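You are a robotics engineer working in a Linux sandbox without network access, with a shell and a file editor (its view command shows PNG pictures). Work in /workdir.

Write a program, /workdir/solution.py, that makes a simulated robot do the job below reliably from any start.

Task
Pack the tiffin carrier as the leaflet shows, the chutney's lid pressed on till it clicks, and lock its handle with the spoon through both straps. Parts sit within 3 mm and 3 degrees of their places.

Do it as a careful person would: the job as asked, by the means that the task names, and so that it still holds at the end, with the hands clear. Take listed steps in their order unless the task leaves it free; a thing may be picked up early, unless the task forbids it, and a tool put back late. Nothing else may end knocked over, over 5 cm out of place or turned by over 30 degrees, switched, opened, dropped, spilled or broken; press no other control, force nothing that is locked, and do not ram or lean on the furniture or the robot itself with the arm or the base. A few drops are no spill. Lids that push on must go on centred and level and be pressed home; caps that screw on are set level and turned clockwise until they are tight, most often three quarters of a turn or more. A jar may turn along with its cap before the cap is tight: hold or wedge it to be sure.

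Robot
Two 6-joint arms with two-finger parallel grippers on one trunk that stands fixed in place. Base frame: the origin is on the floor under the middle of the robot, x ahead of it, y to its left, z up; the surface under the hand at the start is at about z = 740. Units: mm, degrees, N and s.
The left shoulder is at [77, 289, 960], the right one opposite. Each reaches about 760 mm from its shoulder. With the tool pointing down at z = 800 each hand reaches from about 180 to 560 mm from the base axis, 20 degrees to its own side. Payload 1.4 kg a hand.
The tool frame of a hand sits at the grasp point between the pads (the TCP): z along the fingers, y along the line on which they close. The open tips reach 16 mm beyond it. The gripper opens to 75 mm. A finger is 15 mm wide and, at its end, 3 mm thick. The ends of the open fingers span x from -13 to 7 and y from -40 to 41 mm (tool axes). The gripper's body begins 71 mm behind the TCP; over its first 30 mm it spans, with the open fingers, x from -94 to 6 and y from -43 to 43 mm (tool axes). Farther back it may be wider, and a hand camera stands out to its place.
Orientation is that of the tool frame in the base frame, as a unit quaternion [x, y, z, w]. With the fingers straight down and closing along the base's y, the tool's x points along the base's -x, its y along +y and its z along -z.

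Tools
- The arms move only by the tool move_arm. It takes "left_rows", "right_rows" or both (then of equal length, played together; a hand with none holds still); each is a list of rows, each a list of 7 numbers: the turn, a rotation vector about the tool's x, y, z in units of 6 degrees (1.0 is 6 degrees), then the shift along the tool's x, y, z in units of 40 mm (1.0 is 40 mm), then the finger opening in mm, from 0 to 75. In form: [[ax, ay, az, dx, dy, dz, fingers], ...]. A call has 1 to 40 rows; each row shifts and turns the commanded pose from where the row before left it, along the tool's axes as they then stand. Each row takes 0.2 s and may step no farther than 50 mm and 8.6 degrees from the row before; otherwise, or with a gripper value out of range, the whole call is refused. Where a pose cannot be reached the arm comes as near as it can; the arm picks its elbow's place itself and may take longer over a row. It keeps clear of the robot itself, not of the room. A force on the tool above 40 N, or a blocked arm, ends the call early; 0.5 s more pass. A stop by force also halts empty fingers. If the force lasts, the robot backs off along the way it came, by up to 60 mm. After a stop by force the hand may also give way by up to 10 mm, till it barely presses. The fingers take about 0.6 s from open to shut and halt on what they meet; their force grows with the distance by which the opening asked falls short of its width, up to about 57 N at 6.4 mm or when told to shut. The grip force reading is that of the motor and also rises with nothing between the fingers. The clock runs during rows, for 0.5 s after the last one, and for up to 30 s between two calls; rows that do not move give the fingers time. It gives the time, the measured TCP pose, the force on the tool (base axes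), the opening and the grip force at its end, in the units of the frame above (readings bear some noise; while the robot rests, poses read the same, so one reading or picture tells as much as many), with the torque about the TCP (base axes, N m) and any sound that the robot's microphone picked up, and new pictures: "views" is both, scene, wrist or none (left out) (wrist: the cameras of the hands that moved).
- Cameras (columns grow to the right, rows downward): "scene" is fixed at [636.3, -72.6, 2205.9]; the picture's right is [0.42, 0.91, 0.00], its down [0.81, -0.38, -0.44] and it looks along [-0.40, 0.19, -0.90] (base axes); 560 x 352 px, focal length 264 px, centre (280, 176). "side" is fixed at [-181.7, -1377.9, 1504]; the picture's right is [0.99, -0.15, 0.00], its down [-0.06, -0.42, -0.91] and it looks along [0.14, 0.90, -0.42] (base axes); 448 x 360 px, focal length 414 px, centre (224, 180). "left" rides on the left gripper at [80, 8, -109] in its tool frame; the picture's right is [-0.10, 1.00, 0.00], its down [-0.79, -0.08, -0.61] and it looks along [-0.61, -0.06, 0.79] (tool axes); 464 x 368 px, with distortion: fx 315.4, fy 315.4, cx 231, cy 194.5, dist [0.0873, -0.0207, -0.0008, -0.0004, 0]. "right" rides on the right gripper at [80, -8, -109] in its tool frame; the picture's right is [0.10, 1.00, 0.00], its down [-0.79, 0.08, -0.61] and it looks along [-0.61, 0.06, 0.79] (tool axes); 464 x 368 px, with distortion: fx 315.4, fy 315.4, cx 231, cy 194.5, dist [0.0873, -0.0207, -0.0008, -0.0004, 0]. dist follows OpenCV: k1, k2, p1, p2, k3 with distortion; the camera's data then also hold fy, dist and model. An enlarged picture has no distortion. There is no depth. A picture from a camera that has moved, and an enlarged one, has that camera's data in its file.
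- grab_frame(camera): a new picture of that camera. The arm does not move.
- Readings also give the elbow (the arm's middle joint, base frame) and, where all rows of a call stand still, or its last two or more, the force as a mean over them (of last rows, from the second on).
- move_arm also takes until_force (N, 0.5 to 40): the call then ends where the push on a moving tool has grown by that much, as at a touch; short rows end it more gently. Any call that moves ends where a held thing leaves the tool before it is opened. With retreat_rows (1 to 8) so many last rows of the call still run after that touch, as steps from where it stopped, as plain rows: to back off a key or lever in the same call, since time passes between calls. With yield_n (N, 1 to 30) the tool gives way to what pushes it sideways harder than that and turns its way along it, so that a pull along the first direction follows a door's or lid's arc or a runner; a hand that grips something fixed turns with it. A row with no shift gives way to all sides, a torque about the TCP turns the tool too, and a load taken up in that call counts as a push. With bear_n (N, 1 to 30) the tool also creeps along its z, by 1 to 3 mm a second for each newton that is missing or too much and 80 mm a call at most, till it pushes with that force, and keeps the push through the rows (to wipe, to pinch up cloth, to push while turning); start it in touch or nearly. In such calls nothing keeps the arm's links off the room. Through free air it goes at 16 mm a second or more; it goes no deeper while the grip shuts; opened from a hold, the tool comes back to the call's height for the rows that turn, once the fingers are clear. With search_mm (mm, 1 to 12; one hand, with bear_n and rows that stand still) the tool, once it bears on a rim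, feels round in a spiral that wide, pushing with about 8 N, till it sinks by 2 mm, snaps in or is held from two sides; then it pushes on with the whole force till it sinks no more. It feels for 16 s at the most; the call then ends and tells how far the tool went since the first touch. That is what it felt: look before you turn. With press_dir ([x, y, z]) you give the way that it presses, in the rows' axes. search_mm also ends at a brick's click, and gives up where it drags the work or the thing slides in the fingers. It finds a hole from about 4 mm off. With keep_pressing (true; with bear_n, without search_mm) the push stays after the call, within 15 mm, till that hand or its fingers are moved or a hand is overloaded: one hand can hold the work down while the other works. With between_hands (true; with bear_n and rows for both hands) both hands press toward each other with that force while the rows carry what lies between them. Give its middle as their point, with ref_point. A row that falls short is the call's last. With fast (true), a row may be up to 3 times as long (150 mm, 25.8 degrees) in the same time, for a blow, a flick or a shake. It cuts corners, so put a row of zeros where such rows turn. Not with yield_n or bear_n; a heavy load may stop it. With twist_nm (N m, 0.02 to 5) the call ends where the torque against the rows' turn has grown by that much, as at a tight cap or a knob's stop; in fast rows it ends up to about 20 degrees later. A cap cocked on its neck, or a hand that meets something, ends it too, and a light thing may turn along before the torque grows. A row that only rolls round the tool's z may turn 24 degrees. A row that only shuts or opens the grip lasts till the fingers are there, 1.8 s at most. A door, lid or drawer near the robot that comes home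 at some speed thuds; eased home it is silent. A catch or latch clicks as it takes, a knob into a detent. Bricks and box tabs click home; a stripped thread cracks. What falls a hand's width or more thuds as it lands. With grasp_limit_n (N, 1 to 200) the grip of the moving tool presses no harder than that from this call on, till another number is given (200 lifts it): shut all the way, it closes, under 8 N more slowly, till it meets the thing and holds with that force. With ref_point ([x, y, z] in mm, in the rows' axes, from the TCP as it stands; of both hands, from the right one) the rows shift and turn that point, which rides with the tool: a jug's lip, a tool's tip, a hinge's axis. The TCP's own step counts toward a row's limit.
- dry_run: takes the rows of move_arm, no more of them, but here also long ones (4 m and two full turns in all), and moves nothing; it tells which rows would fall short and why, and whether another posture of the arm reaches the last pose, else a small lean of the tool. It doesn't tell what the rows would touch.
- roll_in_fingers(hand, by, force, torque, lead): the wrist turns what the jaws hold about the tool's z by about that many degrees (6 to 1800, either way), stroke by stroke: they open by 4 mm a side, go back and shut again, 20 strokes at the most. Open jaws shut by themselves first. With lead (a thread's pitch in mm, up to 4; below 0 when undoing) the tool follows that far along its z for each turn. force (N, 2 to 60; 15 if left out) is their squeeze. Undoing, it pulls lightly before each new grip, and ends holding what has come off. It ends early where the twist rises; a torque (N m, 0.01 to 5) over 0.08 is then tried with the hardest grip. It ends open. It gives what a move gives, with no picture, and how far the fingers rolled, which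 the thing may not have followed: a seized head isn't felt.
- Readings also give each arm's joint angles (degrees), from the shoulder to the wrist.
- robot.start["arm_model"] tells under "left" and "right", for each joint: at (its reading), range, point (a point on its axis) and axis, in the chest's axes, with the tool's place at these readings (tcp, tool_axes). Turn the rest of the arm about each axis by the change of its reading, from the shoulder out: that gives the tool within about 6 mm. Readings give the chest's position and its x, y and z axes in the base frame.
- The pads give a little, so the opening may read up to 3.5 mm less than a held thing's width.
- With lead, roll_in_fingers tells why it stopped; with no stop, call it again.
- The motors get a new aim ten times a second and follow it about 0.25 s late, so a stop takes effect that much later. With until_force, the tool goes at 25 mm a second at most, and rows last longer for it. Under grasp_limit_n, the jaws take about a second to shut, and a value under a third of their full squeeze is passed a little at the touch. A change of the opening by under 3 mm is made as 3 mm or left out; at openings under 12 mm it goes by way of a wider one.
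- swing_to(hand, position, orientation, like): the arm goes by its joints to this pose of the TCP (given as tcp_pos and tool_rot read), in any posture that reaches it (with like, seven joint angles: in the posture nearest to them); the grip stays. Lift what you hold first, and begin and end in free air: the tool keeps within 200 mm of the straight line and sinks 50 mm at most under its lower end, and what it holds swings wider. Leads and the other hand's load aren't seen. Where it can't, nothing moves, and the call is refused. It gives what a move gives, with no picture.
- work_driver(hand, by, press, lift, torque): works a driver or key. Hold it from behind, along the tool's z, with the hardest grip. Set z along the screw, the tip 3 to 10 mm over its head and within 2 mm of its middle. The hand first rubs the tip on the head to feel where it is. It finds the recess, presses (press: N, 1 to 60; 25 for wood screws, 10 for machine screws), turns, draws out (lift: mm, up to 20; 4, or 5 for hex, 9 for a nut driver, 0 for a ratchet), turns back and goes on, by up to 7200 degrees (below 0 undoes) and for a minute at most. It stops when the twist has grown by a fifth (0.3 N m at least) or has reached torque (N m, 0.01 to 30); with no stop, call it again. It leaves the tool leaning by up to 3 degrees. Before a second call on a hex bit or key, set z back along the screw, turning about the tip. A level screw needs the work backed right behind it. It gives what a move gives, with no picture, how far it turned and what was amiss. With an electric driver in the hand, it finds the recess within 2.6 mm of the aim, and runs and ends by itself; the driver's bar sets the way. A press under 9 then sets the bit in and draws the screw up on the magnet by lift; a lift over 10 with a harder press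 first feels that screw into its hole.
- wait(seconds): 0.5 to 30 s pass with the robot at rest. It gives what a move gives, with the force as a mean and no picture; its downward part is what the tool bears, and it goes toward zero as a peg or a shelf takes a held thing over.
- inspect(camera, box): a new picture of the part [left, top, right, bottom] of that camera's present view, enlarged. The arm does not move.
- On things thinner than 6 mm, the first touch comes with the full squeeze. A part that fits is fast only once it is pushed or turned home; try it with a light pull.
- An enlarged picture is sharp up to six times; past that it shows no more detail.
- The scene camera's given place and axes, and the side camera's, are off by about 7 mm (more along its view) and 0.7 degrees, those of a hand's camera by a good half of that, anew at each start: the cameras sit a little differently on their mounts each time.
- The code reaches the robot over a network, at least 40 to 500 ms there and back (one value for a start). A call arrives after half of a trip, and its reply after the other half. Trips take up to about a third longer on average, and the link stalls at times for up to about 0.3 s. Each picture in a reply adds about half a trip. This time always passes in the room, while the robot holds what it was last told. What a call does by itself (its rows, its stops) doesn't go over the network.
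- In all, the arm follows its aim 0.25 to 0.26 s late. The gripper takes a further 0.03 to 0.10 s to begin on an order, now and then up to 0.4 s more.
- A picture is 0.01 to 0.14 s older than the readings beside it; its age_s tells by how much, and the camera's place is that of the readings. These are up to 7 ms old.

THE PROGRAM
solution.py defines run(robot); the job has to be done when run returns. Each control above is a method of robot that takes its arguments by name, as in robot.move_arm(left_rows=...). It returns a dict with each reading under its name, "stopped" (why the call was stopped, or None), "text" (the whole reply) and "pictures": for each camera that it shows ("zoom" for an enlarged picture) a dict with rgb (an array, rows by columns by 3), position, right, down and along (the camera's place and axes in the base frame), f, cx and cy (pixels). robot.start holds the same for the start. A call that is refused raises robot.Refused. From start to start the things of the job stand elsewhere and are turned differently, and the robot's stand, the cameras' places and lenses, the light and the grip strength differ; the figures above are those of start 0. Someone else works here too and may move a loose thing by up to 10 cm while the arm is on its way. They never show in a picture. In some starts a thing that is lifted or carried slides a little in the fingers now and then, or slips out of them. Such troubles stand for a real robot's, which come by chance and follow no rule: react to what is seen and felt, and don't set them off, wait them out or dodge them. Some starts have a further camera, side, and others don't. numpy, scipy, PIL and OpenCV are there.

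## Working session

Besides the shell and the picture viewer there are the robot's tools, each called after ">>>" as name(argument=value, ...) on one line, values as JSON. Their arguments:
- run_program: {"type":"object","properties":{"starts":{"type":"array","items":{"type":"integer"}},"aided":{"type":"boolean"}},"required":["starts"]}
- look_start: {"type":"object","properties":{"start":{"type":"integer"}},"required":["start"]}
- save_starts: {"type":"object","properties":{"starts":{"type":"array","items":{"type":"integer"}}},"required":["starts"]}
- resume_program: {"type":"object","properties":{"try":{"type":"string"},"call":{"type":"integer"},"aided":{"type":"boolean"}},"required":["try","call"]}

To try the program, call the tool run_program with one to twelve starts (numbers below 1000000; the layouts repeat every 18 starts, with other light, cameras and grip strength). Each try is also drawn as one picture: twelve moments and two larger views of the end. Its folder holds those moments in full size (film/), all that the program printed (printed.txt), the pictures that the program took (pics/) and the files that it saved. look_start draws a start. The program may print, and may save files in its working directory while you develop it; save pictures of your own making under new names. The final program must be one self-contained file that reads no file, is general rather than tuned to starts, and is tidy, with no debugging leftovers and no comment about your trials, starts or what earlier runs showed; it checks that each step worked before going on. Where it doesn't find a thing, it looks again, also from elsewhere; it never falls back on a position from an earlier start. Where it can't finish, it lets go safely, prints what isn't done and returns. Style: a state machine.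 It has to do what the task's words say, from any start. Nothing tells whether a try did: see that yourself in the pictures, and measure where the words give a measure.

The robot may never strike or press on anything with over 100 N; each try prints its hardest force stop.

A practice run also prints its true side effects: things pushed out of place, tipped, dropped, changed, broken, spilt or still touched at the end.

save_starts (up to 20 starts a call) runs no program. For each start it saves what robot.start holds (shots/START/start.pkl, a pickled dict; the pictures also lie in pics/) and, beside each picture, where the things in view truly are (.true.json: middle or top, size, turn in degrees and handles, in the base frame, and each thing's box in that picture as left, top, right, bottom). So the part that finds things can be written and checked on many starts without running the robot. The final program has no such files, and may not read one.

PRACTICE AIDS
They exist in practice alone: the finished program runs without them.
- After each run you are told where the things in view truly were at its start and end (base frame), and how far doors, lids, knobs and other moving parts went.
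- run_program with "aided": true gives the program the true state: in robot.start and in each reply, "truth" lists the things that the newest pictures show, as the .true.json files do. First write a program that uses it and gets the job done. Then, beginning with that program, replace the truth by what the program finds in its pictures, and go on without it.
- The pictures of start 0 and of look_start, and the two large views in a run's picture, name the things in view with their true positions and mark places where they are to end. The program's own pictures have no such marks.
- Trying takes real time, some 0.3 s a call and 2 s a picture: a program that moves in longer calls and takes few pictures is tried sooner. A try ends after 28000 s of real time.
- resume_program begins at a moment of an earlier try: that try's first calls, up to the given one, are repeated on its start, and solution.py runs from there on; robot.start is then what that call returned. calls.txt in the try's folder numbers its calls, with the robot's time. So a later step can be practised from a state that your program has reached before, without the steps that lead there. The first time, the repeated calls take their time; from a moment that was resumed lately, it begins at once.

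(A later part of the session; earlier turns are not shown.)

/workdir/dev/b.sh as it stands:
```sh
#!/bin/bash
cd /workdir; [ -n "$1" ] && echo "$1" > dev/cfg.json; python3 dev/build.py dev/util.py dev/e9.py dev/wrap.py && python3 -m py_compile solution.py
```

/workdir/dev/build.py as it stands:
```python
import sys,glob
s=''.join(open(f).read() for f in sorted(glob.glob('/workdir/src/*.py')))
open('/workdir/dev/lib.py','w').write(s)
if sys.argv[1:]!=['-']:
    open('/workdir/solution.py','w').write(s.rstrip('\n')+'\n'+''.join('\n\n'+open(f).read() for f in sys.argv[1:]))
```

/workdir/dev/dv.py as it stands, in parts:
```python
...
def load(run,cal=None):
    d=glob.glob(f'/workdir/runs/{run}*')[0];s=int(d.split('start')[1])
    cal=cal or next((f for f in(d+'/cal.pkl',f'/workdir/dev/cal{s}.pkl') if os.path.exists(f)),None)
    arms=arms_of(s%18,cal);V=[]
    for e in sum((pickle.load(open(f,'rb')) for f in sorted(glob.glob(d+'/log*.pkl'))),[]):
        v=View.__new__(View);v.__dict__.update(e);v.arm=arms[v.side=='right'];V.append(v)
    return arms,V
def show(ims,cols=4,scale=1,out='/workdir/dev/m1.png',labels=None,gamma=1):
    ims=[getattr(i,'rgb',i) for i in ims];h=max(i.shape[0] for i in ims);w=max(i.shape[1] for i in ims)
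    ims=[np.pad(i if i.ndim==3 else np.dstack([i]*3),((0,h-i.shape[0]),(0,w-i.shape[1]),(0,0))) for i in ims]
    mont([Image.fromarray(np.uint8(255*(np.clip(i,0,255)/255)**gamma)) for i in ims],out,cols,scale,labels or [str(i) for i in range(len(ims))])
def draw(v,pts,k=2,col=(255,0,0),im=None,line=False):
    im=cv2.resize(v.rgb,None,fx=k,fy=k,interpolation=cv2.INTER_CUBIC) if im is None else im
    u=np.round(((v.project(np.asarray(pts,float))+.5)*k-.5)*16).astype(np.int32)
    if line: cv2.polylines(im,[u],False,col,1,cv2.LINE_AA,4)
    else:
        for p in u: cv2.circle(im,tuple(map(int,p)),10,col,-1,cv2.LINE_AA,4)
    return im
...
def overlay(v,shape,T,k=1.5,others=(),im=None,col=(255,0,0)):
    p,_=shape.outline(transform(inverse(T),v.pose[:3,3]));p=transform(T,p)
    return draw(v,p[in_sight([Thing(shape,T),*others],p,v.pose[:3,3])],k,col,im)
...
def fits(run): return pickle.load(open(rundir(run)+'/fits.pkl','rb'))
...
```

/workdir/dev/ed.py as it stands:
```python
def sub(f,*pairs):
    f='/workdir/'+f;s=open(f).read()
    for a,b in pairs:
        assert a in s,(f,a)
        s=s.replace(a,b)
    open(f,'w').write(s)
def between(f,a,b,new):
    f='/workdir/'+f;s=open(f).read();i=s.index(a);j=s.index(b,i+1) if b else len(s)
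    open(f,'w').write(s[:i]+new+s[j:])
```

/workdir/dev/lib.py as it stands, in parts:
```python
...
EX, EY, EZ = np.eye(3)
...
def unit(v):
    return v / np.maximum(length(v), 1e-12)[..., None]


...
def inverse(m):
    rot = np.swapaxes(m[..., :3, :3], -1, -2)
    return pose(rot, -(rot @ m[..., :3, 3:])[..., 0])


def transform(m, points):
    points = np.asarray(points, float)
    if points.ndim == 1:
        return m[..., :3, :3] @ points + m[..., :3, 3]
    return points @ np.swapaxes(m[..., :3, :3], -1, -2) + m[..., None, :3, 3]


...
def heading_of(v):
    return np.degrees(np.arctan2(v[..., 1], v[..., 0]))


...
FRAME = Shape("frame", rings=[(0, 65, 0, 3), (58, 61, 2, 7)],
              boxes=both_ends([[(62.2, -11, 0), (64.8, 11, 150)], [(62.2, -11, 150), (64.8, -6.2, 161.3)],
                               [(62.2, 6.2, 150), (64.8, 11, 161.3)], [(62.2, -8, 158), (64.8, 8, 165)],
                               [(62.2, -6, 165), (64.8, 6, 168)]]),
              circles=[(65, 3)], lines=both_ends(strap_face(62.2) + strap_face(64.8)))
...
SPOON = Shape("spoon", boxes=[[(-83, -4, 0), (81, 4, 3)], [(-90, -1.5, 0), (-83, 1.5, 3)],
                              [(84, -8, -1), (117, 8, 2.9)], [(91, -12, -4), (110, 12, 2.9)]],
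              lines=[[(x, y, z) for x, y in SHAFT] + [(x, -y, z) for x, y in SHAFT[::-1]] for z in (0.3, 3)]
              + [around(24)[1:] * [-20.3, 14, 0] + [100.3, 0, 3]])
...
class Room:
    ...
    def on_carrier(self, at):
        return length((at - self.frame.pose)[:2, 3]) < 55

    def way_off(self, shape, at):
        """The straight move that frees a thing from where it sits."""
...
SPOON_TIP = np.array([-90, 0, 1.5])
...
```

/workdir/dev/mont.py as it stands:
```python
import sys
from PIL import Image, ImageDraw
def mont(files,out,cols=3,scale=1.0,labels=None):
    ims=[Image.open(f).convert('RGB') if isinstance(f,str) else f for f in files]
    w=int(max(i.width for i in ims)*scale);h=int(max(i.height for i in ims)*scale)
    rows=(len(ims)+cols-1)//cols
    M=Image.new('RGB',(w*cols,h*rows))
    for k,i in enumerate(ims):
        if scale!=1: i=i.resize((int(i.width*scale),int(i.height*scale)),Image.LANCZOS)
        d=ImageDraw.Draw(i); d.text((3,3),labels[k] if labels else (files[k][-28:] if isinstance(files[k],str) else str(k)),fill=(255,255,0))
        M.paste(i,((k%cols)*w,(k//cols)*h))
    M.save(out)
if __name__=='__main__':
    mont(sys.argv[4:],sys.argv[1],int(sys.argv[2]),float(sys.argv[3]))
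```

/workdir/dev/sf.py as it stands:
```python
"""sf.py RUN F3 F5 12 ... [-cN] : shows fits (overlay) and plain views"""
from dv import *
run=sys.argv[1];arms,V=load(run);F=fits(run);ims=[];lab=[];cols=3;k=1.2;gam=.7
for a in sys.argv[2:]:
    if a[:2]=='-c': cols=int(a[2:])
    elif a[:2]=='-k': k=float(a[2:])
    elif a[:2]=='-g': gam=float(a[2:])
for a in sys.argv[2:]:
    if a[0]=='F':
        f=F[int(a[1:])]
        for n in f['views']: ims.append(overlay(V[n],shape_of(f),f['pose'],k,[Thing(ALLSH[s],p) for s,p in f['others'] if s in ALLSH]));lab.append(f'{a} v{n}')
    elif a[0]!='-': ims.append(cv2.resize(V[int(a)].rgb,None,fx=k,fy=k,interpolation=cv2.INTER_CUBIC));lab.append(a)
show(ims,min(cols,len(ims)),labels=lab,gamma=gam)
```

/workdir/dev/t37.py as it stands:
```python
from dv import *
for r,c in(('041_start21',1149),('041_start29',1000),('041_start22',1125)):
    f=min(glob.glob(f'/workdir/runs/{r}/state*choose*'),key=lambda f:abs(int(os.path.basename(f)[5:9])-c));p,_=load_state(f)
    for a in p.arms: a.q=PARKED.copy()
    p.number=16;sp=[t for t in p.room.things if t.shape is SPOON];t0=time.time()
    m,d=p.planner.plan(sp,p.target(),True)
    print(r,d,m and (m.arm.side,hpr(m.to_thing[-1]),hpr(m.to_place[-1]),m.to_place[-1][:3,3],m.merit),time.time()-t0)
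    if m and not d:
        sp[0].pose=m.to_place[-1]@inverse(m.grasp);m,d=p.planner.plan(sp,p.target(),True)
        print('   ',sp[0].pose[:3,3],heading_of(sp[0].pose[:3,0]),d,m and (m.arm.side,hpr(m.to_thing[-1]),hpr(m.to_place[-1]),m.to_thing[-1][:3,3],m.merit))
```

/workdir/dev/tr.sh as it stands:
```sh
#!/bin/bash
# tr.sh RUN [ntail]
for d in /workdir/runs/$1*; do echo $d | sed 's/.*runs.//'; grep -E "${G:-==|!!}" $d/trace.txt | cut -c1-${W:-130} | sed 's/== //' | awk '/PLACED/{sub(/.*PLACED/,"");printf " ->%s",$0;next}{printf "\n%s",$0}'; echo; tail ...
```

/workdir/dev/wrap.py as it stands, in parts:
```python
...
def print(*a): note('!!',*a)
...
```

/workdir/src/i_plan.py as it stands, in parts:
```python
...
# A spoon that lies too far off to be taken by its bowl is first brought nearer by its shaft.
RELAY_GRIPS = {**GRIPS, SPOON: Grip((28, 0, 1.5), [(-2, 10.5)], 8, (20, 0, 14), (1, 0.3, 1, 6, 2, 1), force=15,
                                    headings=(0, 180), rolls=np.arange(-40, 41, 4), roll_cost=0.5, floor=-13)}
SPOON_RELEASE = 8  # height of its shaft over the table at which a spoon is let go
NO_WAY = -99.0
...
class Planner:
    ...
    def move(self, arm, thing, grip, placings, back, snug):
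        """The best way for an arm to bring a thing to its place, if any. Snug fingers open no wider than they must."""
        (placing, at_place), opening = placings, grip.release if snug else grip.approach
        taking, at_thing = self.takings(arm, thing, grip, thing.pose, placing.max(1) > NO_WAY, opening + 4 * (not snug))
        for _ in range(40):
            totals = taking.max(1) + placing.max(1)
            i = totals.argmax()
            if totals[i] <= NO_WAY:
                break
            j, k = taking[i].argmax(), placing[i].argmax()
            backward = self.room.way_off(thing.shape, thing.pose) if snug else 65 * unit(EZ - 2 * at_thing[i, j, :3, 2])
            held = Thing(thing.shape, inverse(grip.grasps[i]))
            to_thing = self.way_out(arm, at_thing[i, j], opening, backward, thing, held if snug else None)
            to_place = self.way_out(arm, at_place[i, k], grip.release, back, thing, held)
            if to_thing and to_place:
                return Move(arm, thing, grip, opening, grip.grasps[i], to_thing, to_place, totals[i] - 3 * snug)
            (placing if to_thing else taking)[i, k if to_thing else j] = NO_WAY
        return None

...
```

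```bash
cd /workdir; dev/tr.sh 042 2; grep -vE " F[0-9]+ (frame|lid)|settle" runs/042_start21/trace.txt | cut -c1-140 | head -60
```

```text
042_start21

1151 MOVE 16 spoon r 91,0,-24 90,0,-24 m-7.8 RELAY
1166 !! Setback: the spoon is not where it was
1233 MOVE 16 spoon r -89,0,24 -60,0,24 m-9.6 RELAY
1252 !! Setback: the spoon is not where it was
1315 MOVE 16 spoon r 90,0,-28 90,0,-28 m-16.4 RELAY
1330 !! Setback: the spoon is not where it was
1453 MOVE 16 spoon r -94,0,24 -60,0,24 m-12.8 RELAY
1470 !! Setback: the spoon is not where it was
1470 settle r [671.4 -257.5 765.8] [7 0.1 8.2 0 -1.8 0.1] F [0.1 0.3 4.1]
1470 !! Setback: the spoon is not where it was
1149 -- choose 1
1151 == MOVE 16 spoon r 91,0,-24 90,0,-24 m-7.8 RELAY
1152 fingers r (14,) 14.4 0.1
1154 F0 spoon [0] [659.3 -230.3 754.7] d [1.2 -0.6 -0.3 0 0 -0.5] sup 1.00 seen 0.20 [0.2 0.2 0.7 0 0 0.2]
1157 F1 spoon [1] [659.4 -229.6 754.4] d [0.2 0.6 -0.4 0 0 0.4] sup 0.97 seen 0.34 [0.1 0.2 0.4 0 0 0.1]
1166 !! Setback: the spoon is not where it was
1166 -- recover 7
1171 fingers r (75,) 74.6 0.1
1171 -- choose 7
1171 -- search 7
1177 F2 spoon [2, 3, 4] [666.1 -231.7 754.9] d [0.9 1.2 -0.1 0.4 0 -2.] sup 0.95 seen 2.43 [0.2 0.3 0.3 0.2 0.7 0.2]
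1177 F3 spoon [2, 4, 3] [678.6 -228.6 738.8] d [1.4 1.3 -3.2 0.6 -0.4 1.4] sup 0.76 seen 2.24 [0.3 0.4 0.5 0.3 0.7 0.2]
1177 F4 spoon [4, 2, 3] [802.9 -302.7 755.6] d [-0.3 -0.7 0.6 -0.4 0.4 1.7] sup 0.34 seen 1.36 [1.7 1.2 1 0.7 0.7 0.9]
1177 F5 spoon [3, 4, 2] [682.3 -57.6 888.] d [2.1 1.3 -0.8 0.5 0.2 0.8] sup 0.49 seen 0.52 [1.1 2 1.6 0.6 0.7 0.2]
1177 F6 spoon [3, 2, 4] [713.7 -140.7 742.9] d [-2.5 2.2 0.9 0.3 0 -0.4] sup 0.78 seen 2.21 [0.4 0.5 0.4 0.3 0.7 0.3]
1177 F7 spoon [4, 3, 2] [624.6 -236.3 885.2] d [1.5 5.6 -3.7 0.4 1 1.1] sup 0.49 seen 1.10 [0.5 0.3 0.2 0.6 0.3 0.2]
1177 -- review 12
1233 F8 spoon rest [30, 27, 20, 6, 13, 23] [652.9 -240.3 741.7] d [2.7 -0.8 0.8 0 0 -2.4] sup 0.94 seen 3.40 [0.6 0.4 0.6 0 0 0.6]
1233 F9 spoon [30, 27, 20, 6, 23, 26] [666.1 -231.2 755.2] d [0 0.5 0.2 0 0 0.] sup 1.00 seen 4.14 [0.5 0.5 0.6 0 0 0.2]
1233 -- choose 17
1233 == MOVE 16 spoon r -89,0,24 -60,0,24 m-9.6 RELAY
1234 fingers r (14,) 14.4 0.0
1236 F10 spoon [31] [665.9 -231.2 755.] d [-0.2 0 -0.2 0 0 -0.1] sup 1.00 seen 0.19 [0.2 2.5 0.7 0 0 0.2]
1242 F11 spoon [32] [666.3 -233.7 755.] d [0.4 -2.5 0 0 0 0.] sup 0.91 seen 0.23 [0.3 0.8 0.6 0 0 0.1]
1252 !! Setback: the spoon is not where it was
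1252 -- recover 22
1255 fingers r (75,) 75.0 0.0
1255 -- choose 22
1255 -- search 22
1261 F12 spoon [33, 34, 35] [670.2 -232 754.7] d [1.2 1.9 -0.3 0.2 0 -0.2] sup 0.99 seen 2.48 [0.2 0.4 0.3 0.2 0.7 0.1]
1261 F13 spoon [33, 34, 35] [682.7 -230.6 736.5] d [4.8 3.4 -5.5 0.7 -0.1 -0.] sup 0.73 seen 2.26 [0.3 0.5 0.5 0.3 0.8 0.2]
1261 F14 spoon [34, 35, 33] [688.3 -144.7 888.1] d [1.3 2.2 -0.7 0 0.1 2.6] sup 0.56 seen 0.52 [1.3 0.6 1.3 0.7 0.7 0.3]
1261 F15 spoon [33, 34, 35] [831.5 -65.7 736.1] d [9.5 -8.7 -5.9 0 0.1 -1.8] sup 0.57 seen 1.12 [0.4 0.3 0.5 0.7 0.4 0.2]
1261 F16 spoon [33, 34, 35] [814.3 -74.9 746.9] d [4.3 -6 -8.1 -0.3 0.7 -1.3] sup 0.60 seen 1.34 [0.5 0.3 0.5 0.7 0.3 0.2]
1261 F17 spoon [33, 34, 35] [766.2 -80.6 739.4] d [-1.8 -5.7 -2.6 -0.3 1.1 4.5] sup 0.33 seen 1.29 [1.1 0.6 0.6 0.7 0.4 0.3]
1261 -- review 27
1315 F18 spoon rest [55, 54, 57, 58, 56, 52] [655.3 -240.4 741.5] d [2.4 0 -0.2 0 0 -3.6] sup 0.99 seen 4.76 [0.6 0.4 0.7 0 0 0.6]
1315 F19 spoon [55, 54, 57, 58, 56, 52] [671.1 -231.3 753.9] d [0.9 0.7 -0.8 0 0 -0.] sup 0.99 seen 4.81 [0.5 0.7 0.7 0 0 0.2]
1315 -- choose 31
1315 == MOVE 16 spoon r 90,0,-28 90,0,-28 m-16.4 RELAY
1316 fingers r (14,) 14.0 0.1
1318 F20 spoon [62] [671.4 -231 753.5] d [0.3 0.3 -0.4 0 0 -0.3] sup 1.00 seen 0.23 [0.2 0.2 0.7 0 0 0.2]
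1323 F21 spoon [63] [671 -231 753.5] d [-0.4 0 0 0 0 0.4] sup 0.93 seen 0.29 [0.2 0.2 0.4 0 0 0.1]
1330 !! Setback: the spoon is not where it was
1330 -- recover 37
1334 fingers r (75,) 75.0 0.1
1334 -- review 37
1391 F22 spoon rest [87, 84, 89, 81, 72, 67] [656.5 -240.2 742.1] d [1.1 0.1 0.6 0 0 -0.2] sup 0.99 seen 5.61 [0.5 0.4 0.7 0 0 0.5]
1391 -- choose 41
1391 -- search 41
1397 F23 spoon [90, 92, 91] [677.2 -231.5 754.7] d [0.4 2.8 -0.3 -0.3 -0.2 -0.5] sup 0.96 seen 2.44 [0.2 0.3 0.3 0.2 0.6 0.2]
1397 F24 spoon [90, 92, 91] [686.2 -217.7 743.] d [-5.5 4.6 1 0 -0.3 -0.4] sup 0.72 seen 2.30 [0.4 0.5 0.5 0.3 0.7 0.2]
1397 F25 spoon [90, 92, 91] [735.3 -255 757.4] d [4.5 -2.7 2.4 0 0.7 -0.4] sup 0.52 seen 2.27 [0.7 0.2 0.3 0.8 0.2 0.2]
1397 F26 spoon [90, 92, 91] [744.2 -253.9 738.9] d [-4.6 -1.6 -3.1 -0.1 -0.5 0.5] sup 0.52 seen 1.87 [0.8 0.2 0.3 0.8 0.3 0.3]
1397 F27 spoon [92, 90, 91] [823.7 -145.4 736.] d [-3.1 -1.1 -6 -0.3 0 1.9] sup 0.50 seen 1.44 [1.2 0.7 0.8 0.5 0.7 0.7]
1397 F28 spoon [92, 90, 91] [802.1 -148.9 747.2] d [-3.7 -4.6 -7.8 0.4 0.1 -1.8] sup 0.54 seen 1.71 [1 0.7 0.7 0.4 0.7 0.6]
1397 -- review 45
1453 F29 spoon rest [109, 115, 117, 111, 118, 101] [657.3 -239.5 741.2] d [0.8 0.7 -0.8 0 0 -0.1] sup 0.98 seen 4.26 [0.6 0.4 0.7 0 0 0.5]
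1453 F30 spoon [109, 115, 117, 111, 118, 94] [677.2 -230.7 754.8] d [0 0.7 0 0 0 -0.3] sup 1.00 seen 3.76 [0.6 0.7 0.7 0 0 0.2]
1453 -- choose 50
```

```bash
cd /workdir && awk '$1>=1154 && $1<=1171 || $1>=1240 && $1<=1252' runs/042_start21/trace.txt | grep settle | cut -c1-120; cd dev; export OMP_NUM_THREADS=1 OPENBLAS_NUM_THREADS=1; python3 sf.py 042 F0 F1 F2 F11 -c3 -k1.1
```

```text
1156 settle r [655.4 -260.3 795.8] [-0.3 0.4 -1.4 0.5 0.1 0.1] F [2.4 1.6 0.2]
1161 settle r [655.5 -259.8 780.] [0.8 0.1 0 0.3 -0.2 0.2] F [-7.6 -0.8 1.2]
1166 settle r [655.8 -259.7 765.5] [8 -0.3 11.1 0.1 -2.3 0.] F [-1.4 -0.9 5.1]
1168 settle r [659.8 -259.9 798.5] [2.8 0.1 2.9 0.3 -0.7 0.3] F [6.8 -0.1 -1.2]
1170 settle r [655.8 -259.7 820.5] [-0.9 -0.4 0.9 0 0.4 -0.] F [4 0.8 -0.2]
1241 settle r [662 -257.3 795.9] [1.2 -0.1 1.4 -0.4 -0.3 -0.1] F [-0.6 0.4 -2.]
1247 settle r [662.8 -258.6 781.6] [0 0.1 -2.1 0 0.1 -0.1] F [2.1 0.2 -1.8]
1252 settle r [662.5 -259.8 765.9] [4.6 1.7 10.5 0.2 -1.3 0.1] F [-4.3 0 5.6]
```

View /workdir/dev/m1.png

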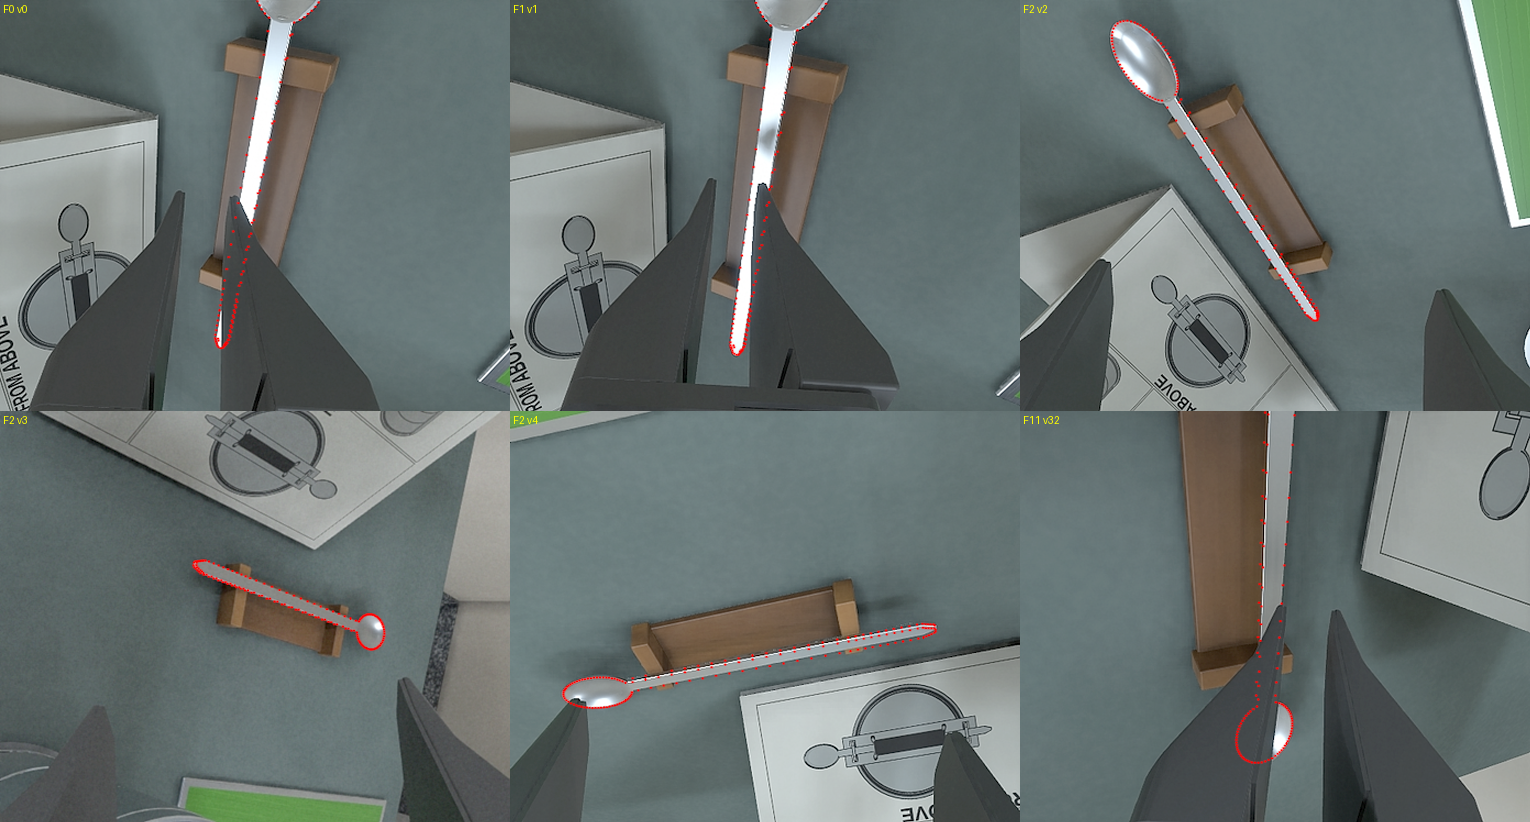

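```bash
cd /workdir && cat > /tmp/p5.py <<'EOF'
import sys; sys.path.insert(0,'/workdir/dev')
from ed import *
sub('src/i_plan.py',('(20, 0, 14)','(20, 0, 18)'),('SPOON_RELEASE = 8','SPOON_RELEASE = 9'),
('''            backward = self.room.way_off(thing.shape, thing.pose) if snug else 65 * unit(EZ - 2 * at_thing[i, j, :3, 2])
''','''            backward = 65 * unit(EZ - 2 * at_thing[i, j, :3, 2])
            if self.room.on_carrier(thing.pose):
                backward = self.room.way_off(thing.shape, thing.pose)
'''))
EOF
python3 /tmp/p5.py; python3 dev/build.py -; cd dev; export OMP_NUM_THREADS=1 OPENBLAS_NUM_THREADS=1; python3 t37.py; ./b.sh '{"resume":["041_start21",1149],"setbacks":5}'
```

```text
041_start21 False ('right', [91, 0, -24], [90, 0, -24], array([305.73, -50.  , 760.09]), np.float64(-9.230775966502417)) 5.991850137710571
    [310. -20. 749.] -90.00000000000001 True ('right', [90, 10, 0], [79, 10, 0], array([ 310.  , -124.52,  759.43]), np.float64(-0.19892414436657746))
041_start29 False ('right', [-91, 0, 20], [-60, 0, 20], array([339.89,  75.69, 760.37]), np.float64(-5.9903884418994355)) 4.681976318359375
    [330. 100. 749.] -59.99999999999999 True ('right', [120, 5, -4], [73, 5, -4], array([381.36,   9.82, 759.73]), np.float64(-0.4228716698447046))
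041_start22 True ('right', [83, 20, -4], [86, 20, -4], array([455.6 , -36.14, 898.26]), np.float64(-0.4512453012166809)) 0.08660721778869629
```

>>> resume_program(try="041_start21", call=1149)

```text
start 21: the program ran to its end; ended at 3030 s after 261 calls; force stops 0; side effects: none; picture: runs/043_start21/film.png
truly, at the start (base frame, mm): carrier frame middle [479.0, -61.0, 824.0], turned -101.0 degrees; tiffin tin middle [347.0, 101.0, 763.0], turned 86.0 degrees; tiffin tin middle [327.0, 259.0, 763.0], turned 80.0 degrees; tiffin tin middle [497.0, 311.0, 763.0], turned 102.0 degrees; shallow tiffin lid middle [502.0, 133.0, 748.0], turned 83.0 degrees; fried paddu dumpling middle [377.0, -216.0, 757.0], turned -18.0 degrees; fried paddu dumpling middle [376.0, -307.0, 757.0], turned -94.0 degrees; fried paddu dumpling middle [314.0, -379.0, 757.0], turned -13.0 degrees; fried paddu dumpling middle [394.0, -446.0, 753.0], turned 131.0 degrees; small idli middle [361.0, -111.0, 750.0], turned 1.0 degrees; small idli middle [394.0, -382.0, 754.0], turned 98.0 degrees; small idli middle [515.0, -196.0, 754.0], turned 161.0 degrees; boondi laddu middle [593.0, -414.0, 755.0], turned -156.0 degrees; boondi laddu middle [516.0, -405.0, 759.0], turned 54.0 degrees; chutney cup middle [321.0, -33.0, 754.0], turned -24.0 degrees; carrier handle middle [662.0, 200.0, 763.0], turned -86.0 degrees
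truly, at the end (base frame, mm): carrier frame middle [481.0, -61.0, 824.0], turned -101.0 degrees; tiffin tin middle [482.0, -62.0, 767.0], turned 75.0 degrees; tiffin tin middle [482.0, -63.0, 851.0], turned -59.0 degrees; tiffin tin middle [481.0, -63.0, 809.0], turned 61.0 degrees; shallow tiffin lid middle [481.0, -62.0, 878.0], turned 53.0 degrees; carrier handle middle [482.0, -61.0, 910.0], turned -101.0 degrees; long locking spoon middle [478.0, -76.0, 890.0], turned -101.0 degrees; leaf-lined tray middle [397.0, -302.0, 742.0], turned -92.0 degrees; noodle sieve middle [543.0, 515.0, 746.0], turned 90.0 degrees; steel catch cup middle [553.0, 605.0, 755.0], turned 90.0 degrees
```

```bash
cd /workdir; dev/tr.sh 043 2; grep -vE " F[0-9]+ (frame|lid)|settle|sup 0.[2-5]" runs/043_start21/trace.txt | cut -c1-130 | head -70
```

```text
043_start21

1151 MOVE 16 spoon r 91,0,-24 90,0,-24 m-9.2 RELAY
1191 MOVE 16 spoon r 90,-1,0 79,0,0 m-0.4 
1288 !! Setback: the spoon is held up
1321 MOVE 16 spoon r 89,-1,0 75,0,0 m-2.9  -> [0 0 0.7] t0.5 
1410 !! The carrier is packed and locked.
1410 -- report 57
1410 !! The carrier is packed and locked.
1149 -- choose 0
1151 == MOVE 16 spoon r 91,0,-24 90,0,-24 m-9.2 RELAY
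1152 fingers r (18,) 18.5 0.0
1154 F0 spoon [0] [659.2 -230.2 754.2] d [1.1 -0.5 -0.8 0 0 -0.3] sup 1.00 seen 0.52 [0.2 0.3 0.5 0 0 0.1]
1157 F1 spoon [1] [659.7 -231 754.] d [0.6 -0.8 -0.2 0 0 -0.1] sup 0.99 seen 0.54 [0.2 0.2 0.4 0 0 0.1]
1162 fingers r (0, 15) 7.4 35.2
1167 F2 spoon [2] [641.7 -231.3 815.3] d [0.6 1 0.3 0.3 -2.1 -0.3] sup 0.98 seen 0.26 [0.2 0.1 0.5 0.9 0.9 0.1]
1167 -- bring 7
1169 F3 spoon [3] [309.9 -20.8 804.] d [-0.3 0 0 0.2 1.2 0.1] sup 1.00 seen 0.26 [0.1 0.1 0.3 0.7 0.6 0.1]
1169 -- lower 8
1179 -- release 8
1180 fingers r (18,) 18.3 0.0
1183 fingers r (75,) 75.0 0.1
1183 -- choose 8
1183 -- search 8
1189 F4 spoon [5, 4, 6] [310.1 -21.9 743.7] d [1.1 4.2 1.7 -0.5 0 -0.4] sup 1.00 seen 2.54 [0.1 0.3 0.3 0.2 0.7 0.1]
1189 F5 spoon [5, 6, 4] [389.2 -175.9 740.7] d [2.2 -2.8 -1.3 0.4 -0.2 -1.] sup 0.77 seen 1.00 [0.6 1 0.9 0.8 0.5 0.6]
1189 F6 spoon [5, 6, 4] [366.2 -172.5 742.9] d [3.2 -2.4 0.9 0.4 -0.6 -1.4] sup 0.76 seen 0.91 [1.1 1.1 1 0.8 0.7 0.8]
1189 F7 spoon [5, 6, 4] [363.5 -158.6 755.] d [3.5 -3.5 0 0.5 -0.7 -1.3] sup 0.72 seen 0.87 [1.1 1.1 0.9 0.8 0.6 0.7]
1189 F8 spoon [5, 6, 4] [381.6 -156.9 755.2] d [-5.4 1.2 0.2 0.3 0.1 -0.2] sup 0.67 seen 1.16 [0.8 0.9 0.8 0.8 0.5 0.5]
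1189 F9 spoon [4, 6, 5] [300.2 -218.8 891.6] d [-2.8 2.4 2.7 -0.5 -0.4 -0.7] sup 0.98 seen 0.46 [0.5 1 1.1 0.4 0.5 0.2]
1189 -- choose 14
1191 == MOVE 16 spoon r 90,-1,0 79,0,0 m-0.4 
1192 fingers r (44,) 43.9 0.0
1194 F10 spoon [7] [310.9 -21.1 743.7] d [0.8 0.8 -0.1 0 0 0.] sup 1.00 seen 0.77 [0.1 0.3 0.6 0 0 0.1]
1197 F11 spoon [8] [311 -20.9 742.5] d [0.1 0.2 -1.2 0 0 0.2] sup 1.00 seen 0.56 [0.1 0.3 0.5 0 0 0.1]
1209 fingers r (19, 200) 26.5 58.6
1213 F12 spoon [9] [311.1 -19.8 807.3] d [0.9 0.3 1.9 0.9 1.5 -0.7] sup 1.00 seen 0.31 [0.2 0.1 0.4 0.6 0.6 0.1]
1213 -- sight 14
1216 -- bring 16
1221 F18 spoon [11, 12] [447.5 -233.9 883.5] d [0.1 -1.2 -5.1 -2.7 1.4 0.1] sup 0.95 seen 1.22 [0.5 0.4 0.4 1 0.2 0.2]
1222 -- thread 20
1228 F22 spoon [13, 14] [450.3 -229.5 889.7] d [-0.1 -0.8 -2.2 -1.2 -0.4 -0.] sup 0.95 seen 0.55 [0.2 0.4 0.4 0.4 0.1 0.1]
1231 F25 spoon [15] [448.6 -228.5 893.] d [0 0.1 0.6 0.3 -0.1 0.] sup 0.91 seen 0.23 [0.2 0.3 0.3 0.1 0.1 0.1]
1236 F28 spoon [16] [435.7 -226.3 890.3] d [0 0 -1.5 -0.8 0.2 -0.] sup 0.98 seen 0.23 [0.2 0.3 0.3 0.1 0.1 0.1]
1238 F31 spoon [17] [434.7 -226.1 891.8] d [0 0 -0.2 -0.1 0 -0.] sup 1.00 seen 0.22 [0.2 0.3 0.3 0.1 0.1 0.1]
1241 F34 spoon [18] [437.5 -215.8 890.3] d [-0.1 -0.1 -0.7 -0.3 0 -0.] sup 1.00 seen 0.26 [0.2 0.3 0.3 0.1 0.1 0.1]
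1244 F37 spoon [19] [437.5 -215.1 891.] d [0 0 0.1 0 0 0.] sup 0.98 seen 0.26 [0.1 0.3 0.3 0.1 0.1 0.1]
1251 F40 spoon [20] [436.9 -214.4 892.2] d [0 -0.2 2.2 1 -0.3 0.] sup 0.96 seen 0.26 [0.2 0.3 0.3 0.1 0.1 0.1]
1256 F43 spoon [21] [438.6 -214.6 889.6] d [-0.1 -0.2 -1.1 -0.5 0.1 -0.] sup 0.98 seen 0.27 [0.2 0.3 0.3 0.1 0.1 0.1]
1260 F46 spoon [22] [438.1 -215.4 893.2] d [0 -0.1 1.5 0.6 -0.2 0.] sup 1.00 seen 0.26 [0.1 0.3 0.3 0.1 0.1 0.1]
1263 F49 spoon [23] [438 -215.6 889.8] d [-0.1 -0.2 -2 -1 0.2 -0.] sup 0.92 seen 0.27 [0.2 0.3 0.3 0.1 0.1 0.1]
1265 F52 spoon [24] [436.7 -215.6 891.] d [-0.1 -0.1 0 0 0 0.] sup 0.98 seen 0.26 [0.1 0.3 0.3 0.1 0.1 0.1]
1272 F55 spoon [25] [438.2 -214.8 891.4] d [-0.1 -0.1 0.8 0.5 -0.2 0.] sup 0.98 seen 0.27 [0.2 0.3 0.3 0.1 0.1 0.1]
1275 F58 spoon [26] [436.8 -214.9 892.1] d [0 0 1.4 0.6 -0.2 0.] sup 0.96 seen 0.26 [0.2 0.3 0.3 0.1 0.1 0.1]
1278 F61 spoon [27] [437.5 -214.6 890.5] d [0.1 0.1 0 -0.1 0 -0.] sup 0.98 seen 0.27 [0.1 0.3 0.3 0.1 0.1 0.1]
1285 F64 spoon [28] [437.4 -215 892.7] d [0 0.1 2.3 1.1 -0.3 0.] sup 0.96 seen 0.27 [0.2 0.3 0.3 0.1 0.1 0.1]
1288 F67 spoon [29] [438.4 -215.3 890.7] d [0.1 0 -0.1 -0.2 0 -0.] sup 1.00 seen 0.27 [0.1 0.3 0.3 0.1 0.1 0.1]
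1288 !! Setback: the spoon is held up
1288 -- recover 28
1289 fingers r (19.0, 200) 26.5 58.4
1292 -- put_aside 28
1292 -- bring 29
1294 F68 spoon [30] [571.5 -276.9 806.8] d [-0.8 1.2 1 0.2 0.7 0.3] sup 0.97 seen 0.32 [0.2 0.1 0.3 0.5 0.4 0.1]
1294 -- lower 29
1308 -- release 29
1309 fingers r (38,) 38.5 0.1
1312 fingers r (75,) 75.0 0.1
1312 -- choose 29
1312 -- search 29
1318 F69 spoon [32, 31, 33] [571.4 -277.7 739.9] d [1.4 2.5 -2.1 -1.5 -0.3 -0.6] sup 0.97 seen 2.45 [0.2 0.3 0.2 0.2 0.7 0.1]
1318 F70 spoon [32, 31, 33] [569.8 -277.7 743.8] d [2.9 2.4 -11.2 0.6 -0.2 0.2] sup 0.89 seen 2.44 [0.2 0.3 0.3 0.2 0.7 0.1]
1318 F71 spoon [32, 33, 31] [716.8 -137.1 740.] d [-0.2 -1 -2 0 -0.2 -0.9] sup 0.87 seen 1.23 [0.5 0.6 0.4 0.3 0.7 0.3]
1318 F72 spoon [32, 31, 33] [671.9 -284.9 892.2] d [3 1.3 4.2 0 0.2 0.8] sup 0.81 seen 0.17 [1.3 1.4 0.8 0.6 0.7 0.4]
1318 -- choose 38
1321 == MOVE 16 spoon r 89,-1,0 75,0,0 m-2.9 
1322 fingers r (44,) 43.9 0.2
1324 F75 spoon [34] [570.5 -277.6 740.3] d [-0.9 0.1 0.5 0 0 0.3] sup 0.99 seen 0.82 [0.1 0.3 0.5 0 0 0.1]
1327 F76 spoon [35] [570.7 -277.2 739.8] d [0.2 0.4 -0.5 0 0 0.] sup 1.00 seen 0.56 [0.1 0.3 0.5 0 0 0.1]
1335 fingers r (19, 200) 26.4 57.3
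```

```bash
cd /workdir && awk '$1>=1241 && $1<=1275' runs/043_start21/trace.txt | grep -E "settle" | cut -c1-120; awk '$1>=1335' runs/043_start21/trace.txt | grep -E "spoon" | cut -c1-100; cd dev; export OMP_NUM_THREADS=1 OPENBLAS_NUM_THREADS=1; python3 sf.py 043 F12 F22 F37 F40 F52 -c3 -k1.1
```

```text
1243 settle r [409.5 -313.5 905.] [-0.3 -0.3 -0.4 0 0 -0.3] F [-1.2 -1.1 -0.6]
1248 settle r [412.4 -304 905.] [-2 -4.8 -0.4 -0.7 0.4 -0.3] F [-1.3 -2.1 -1.2]
1250 settle r [409.7 -313.6 905.] [-0.3 0.4 -2.2 0.5 0.1 0.] F [0.3 1 -0.2]
1255 settle r [410.5 -313.5 904.5] [0.8 0.5 -1.2 0.3 -0.2 0.] F [3.1 0.5 0.2]
1259 settle r [409.8 -313.4 904.6] [0.8 -0.3 0.9 -0.3 -0.1 0.1] F [0.6 -0.3 -1.8]
1262 settle r [410.4 -313.3 904.2] [0.4 -0.4 0.6 0 -0.2 0.1] F [-1.6 -0.7 0.7]
1264 settle r [410.1 -313.6 904.3] [-0.9 -0.1 -0.3 0 -0.2 -0.1] F [-0.8 0.8 -0.8]
1269 settle r [412.6 -304 904.4] [-2.4 -4.8 0 -0.6 0.7 -0.3] F [1.2 -3.5 -0.7]
1271 settle r [410 -313.6 904.4] [1.2 0.7 -0.6 -0.1 -0.5 0.2] F [2.8 1.3 1.]
1274 settle r [409.9 -313.4 904.5] [-0.9 0.6 -1.2 0.5 0.1 -0.2] F [-1.2 -1.2 -1.3]
1340 F77 spoon [36] [573.5 -274.9 803.5] d [1.3 0.2 0.3 0.2 -1 -0.5] sup 1.00 seen 0.33 [0.2 0.1 0.4
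1348 F83 spoon [38, 39] [448.8 -240 885.3] d [-0.6 -3 -2.3 -1.9 -0.5 -0.1] sup 0.93 seen 1.31 [0.4 0
1356 F87 spoon [40, 41] [448 -229.2 888.] d [-0.6 -1.7 -2.1 -1.3 0 0.1] sup 0.98 seen 0.61 [0.2 0.4 
1359 F90 spoon [42] [447.4 -227 891.] d [0.1 0.1 -0.3 -0.2 0 -0.] sup 1.00 seen 0.29 [0.3 0.3 0.2 0.
1361 F93 spoon [43] [451.6 -215.1 890.2] d [0.2 0.1 -0.4 -0.2 0 -0.] sup 0.98 seen 0.31 [0.3 0.3 0.2
1364 F96 spoon [44] [451.7 -214.9 890.4] d [-0.1 -0.1 -0.1 0 0 0.] sup 1.00 seen 0.30 [0.3 0.3 0.2 0
1379 F100 spoon [45, 46] [475.9 -93.5 889.3] d [1.1 2.5 -1.3 -1 0.3 -0.2] sup 0.72 seen 0.48 [0.2 0.
1379 F101 spoon [45, 46] [476.1 -93.4 889.3] d [1.2 2.6 -1.3 -0.9 0.7 -0.1] sup 0.73 seen 0.48 [0.2 
1382 F104 spoon [47] [473.9 -96.1 892.8] d [0 0.3 0.4 0.2 0 0.] sup 1.00 seen 0.20 [0.2 0.3 0.3 0.1 
1385 F107 spoon [48] [474.2 -96 890.1] d [0 -0.1 -0.8 -0.5 0.1 0.] sup 0.92 seen 0.20 [0.2 0.3 0.3 0
1388 F110 spoon [49] [474.5 -96.4 890.] d [0.1 -0.1 0 -0.1 0 -0.] sup 1.00 seen 0.19 [0.3 0.3 0.3 0.
1391 F113 spoon [50] [474.9 -90.3 890.5] d [-0.1 0.2 -0.4 -0.2 0 0.] sup 0.98 seen 0.23 [0.2 0.3 0.3
1408 F117 spoon [51, 52] [479.5 -60.6 888.6] d [0 -0.1 0.7 -0.3 0.3 -0.1] sup 0.98 seen 1.42 [0.1 0.
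```

View /workdir/dev/m1.png

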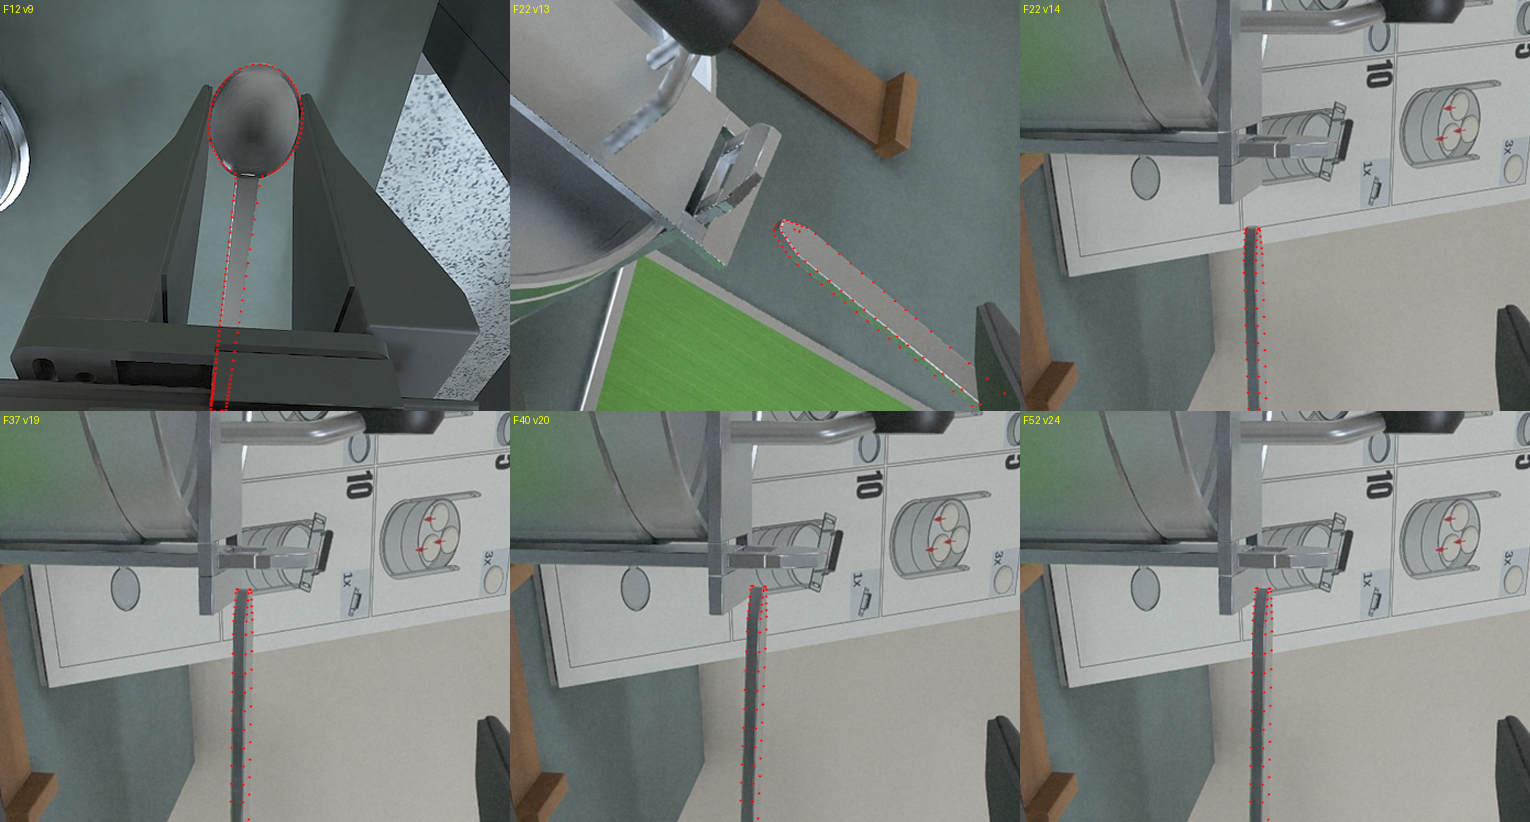

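```bash
cd /workdir && awk '$1>=1213 && $1<=1251' runs/043_start21/trace.txt | grep -E " F[0-9]+ (frame|lid)" | cut -c1-120 | head -24; cd dev; export OMP_NUM_THREADS=1 OPENBLAS_NUM_THREADS=1; cat > t40.py <<'EOF'
from dv import *
arms,V=load('043');F=fits('043');ims=[]
for ks,kf in((22,21),(87,86)):
    print(transform(inverse(F[kf]['pose'])@F[ks]['pose'],SPOON_TIP),heading_of(F[kf]['pose'][:3,0]),heading_of(F[ks]['pose'][:3,0]))
    n=F[ks]['views'][0];v=V[n];im=overlay(v,FRAME,F[kf]['pose'],1.6,col=(0,255,255));im=overlay(v,SPOON,F[ks]['pose'],1.6,(),im)
    ims.append(draw(v,transform(F[ks]['pose'],[[-90,0,1.5],[-110,0,1.5]]),1.6,(255,255,0),im,True))
for k in(25,28,31,34,37,40,43,46,49,52,55,90,93,96): print(k,transform(inverse(F[k-1]['pose'])@F[k]['pose'],SPOON_TIP),'%.1f'%heading_of(F[k-1]['pose'][:3,0]))
show(ims,2,gamma=.8)
EOF
python3 t40.py
```

```text
1216 F13 frame [10] [479.6 -60.4 738.5] d [-0.2 -0.2 -0.3 0 0 0.2] sup 0.95 seen 0.49 [0.1 0.2 0.5 0 0 0.1]
1216 F14 frame [10] [479.6 -60.4 738.5] d [0 0 0 0 0 0.2] sup 0.97 seen 0.49 [0.1 0.1 0 0 0 0.1]
1221 F15 frame [11] [480.1 -59.3 738.4] d [0.5 1.1 -0.1 0 0 0.3] sup 0.87 seen 0.30 [1.3 0.3 0.9 0 0 0.7]
1221 F16 frame [12] [481.9 -60.1 737.8] d [2.3 0.3 -0.8 0 0 0.9] sup 0.98 seen 0.12 [1 1.1 0.8 0 0 0.9]
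1221 F17 frame [11, 12] [479.8 -60.3 738.5] d [0.3 0.1 0 0 0 0.5] sup 0.90 seen 0.44 [0.5 0.2 0 0 0 0.5]
1228 F19 frame [13] [480.5 -59.9 739.] d [0.7 0.4 0.5 0 0 -0.9] sup 0.98 seen 0.20 [0.6 0.5 0.8 0 0 0.4]
1228 F20 frame [14] [478.1 -59.8 739.6] d [-1.7 0.4 1.1 0 0 -0.5] sup 0.98 seen 0.20 [1.8 0.5 0.3 0 0 0.3]
1228 F21 frame [13, 14] [479.7 -60.6 738.5] d [-0.2 -0.3 0 0 0 -0.5] sup 0.94 seen 0.40 [0.3 0.1 0 0 0 0.3]
1231 F23 frame [15] [478.5 -60 737.6] d [-1.1 0.6 -0.9 0 0 -0.3] sup 0.98 seen 0.20 [2 0.5 0.3 0 0 0.3]
1231 F24 frame [15] [479.4 -61.3 738.5] d [-0.2 -0.7 0 0 0 -4.6] sup 0.93 seen 0.22 [0.7 0.2 0 0 0 0.3]
1236 F26 frame [16] [479.4 -60.9 738.9] d [-0.2 0.4 0.5 0 0 -0.2] sup 0.98 seen 0.23 [2.3 0.6 0.7 0 0 0.3]
1236 F27 frame [16] [479.6 -61.4 738.4] d [0 -0.1 0 0 0 -0.2] sup 0.98 seen 0.23 [0.7 0.2 0 0 0 0.3]
1238 F29 frame [17] [479.5 -60.9 738.9] d [-0.1 0.5 0.5 0 0 -0.] sup 0.97 seen 0.23 [2.2 0.6 0.7 0 0 0.3]
1238 F30 frame [17] [479.6 -61.4 738.4] d [0 -0.1 0 0 0 -0.] sup 0.98 seen 0.23 [0.7 0.2 0 0 0 0.3]
1241 F32 frame [18] [479.4 -60.9 739.] d [-0.2 0.5 0.6 0 0 -0.] sup 0.97 seen 0.23 [2.3 0.6 0.7 0 0 0.3]
1241 F33 frame [18] [479.6 -61.5 738.4] d [-0.1 -0.1 0 0 0 -0.1] sup 0.97 seen 0.23 [0.7 0.2 0 0 0 0.3]
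1244 F35 frame [19] [479.6 -60.9 738.9] d [0 0.6 0.6 0 0 0.1] sup 0.97 seen 0.23 [2.3 0.6 0.7 0 0 0.3]
1244 F36 frame [19] [479.6 -61.6 738.4] d [0 -0.1 0 0 0 0.] sup 0.97 seen 0.23 [0.7 0.2 0 0 0 0.3]
1251 F38 frame [20] [478.4 -60.5 737.] d [-1.2 1.1 -1.4 0 0 0.2] sup 0.99 seen 0.21 [2.2 0.6 0.7 0 0 0.2]
1251 F39 frame [20] [479.5 -61.7 738.4] d [-0.1 -0.1 0 0 0 0.2] sup 0.94 seen 0.22 [0.7 0.2 0 0 0 0.3]
[ 81.36   1.36 150.58] -100.55950289927709 -100.08445870864102
[ 83.09   0.64 150.09] -101.61041783101781 -100.91054613347225
25 [ 79.8    6.62 156.13] -105.1
28 [ 80.65   1.2  152.09] -105.4
31 [ 80.65   0.33 154.64] -105.4
34 [ 69.91   0.36 152.88] -105.4
37 [ 69.15   0.68 154.17] -105.4
40 [ 68.54  -0.72 157.7 ] -105.2
43 [ 68.09   0.8  152.55] -105.4
46 [ 68.96   0.51 156.94] -105.2
49 [ 68.93   0.52 151.54] -105.3
52 [ 69.05  -0.49 154.48] -105.4
55 [ 67.86   0.24 155.76] -105.4
90 [ 81.29  -0.67 153.81] -100.6
93 [ 69.1   -0.24 153.11] -100.6
96 [ 69.14   0.32 154.32] -100.5
```

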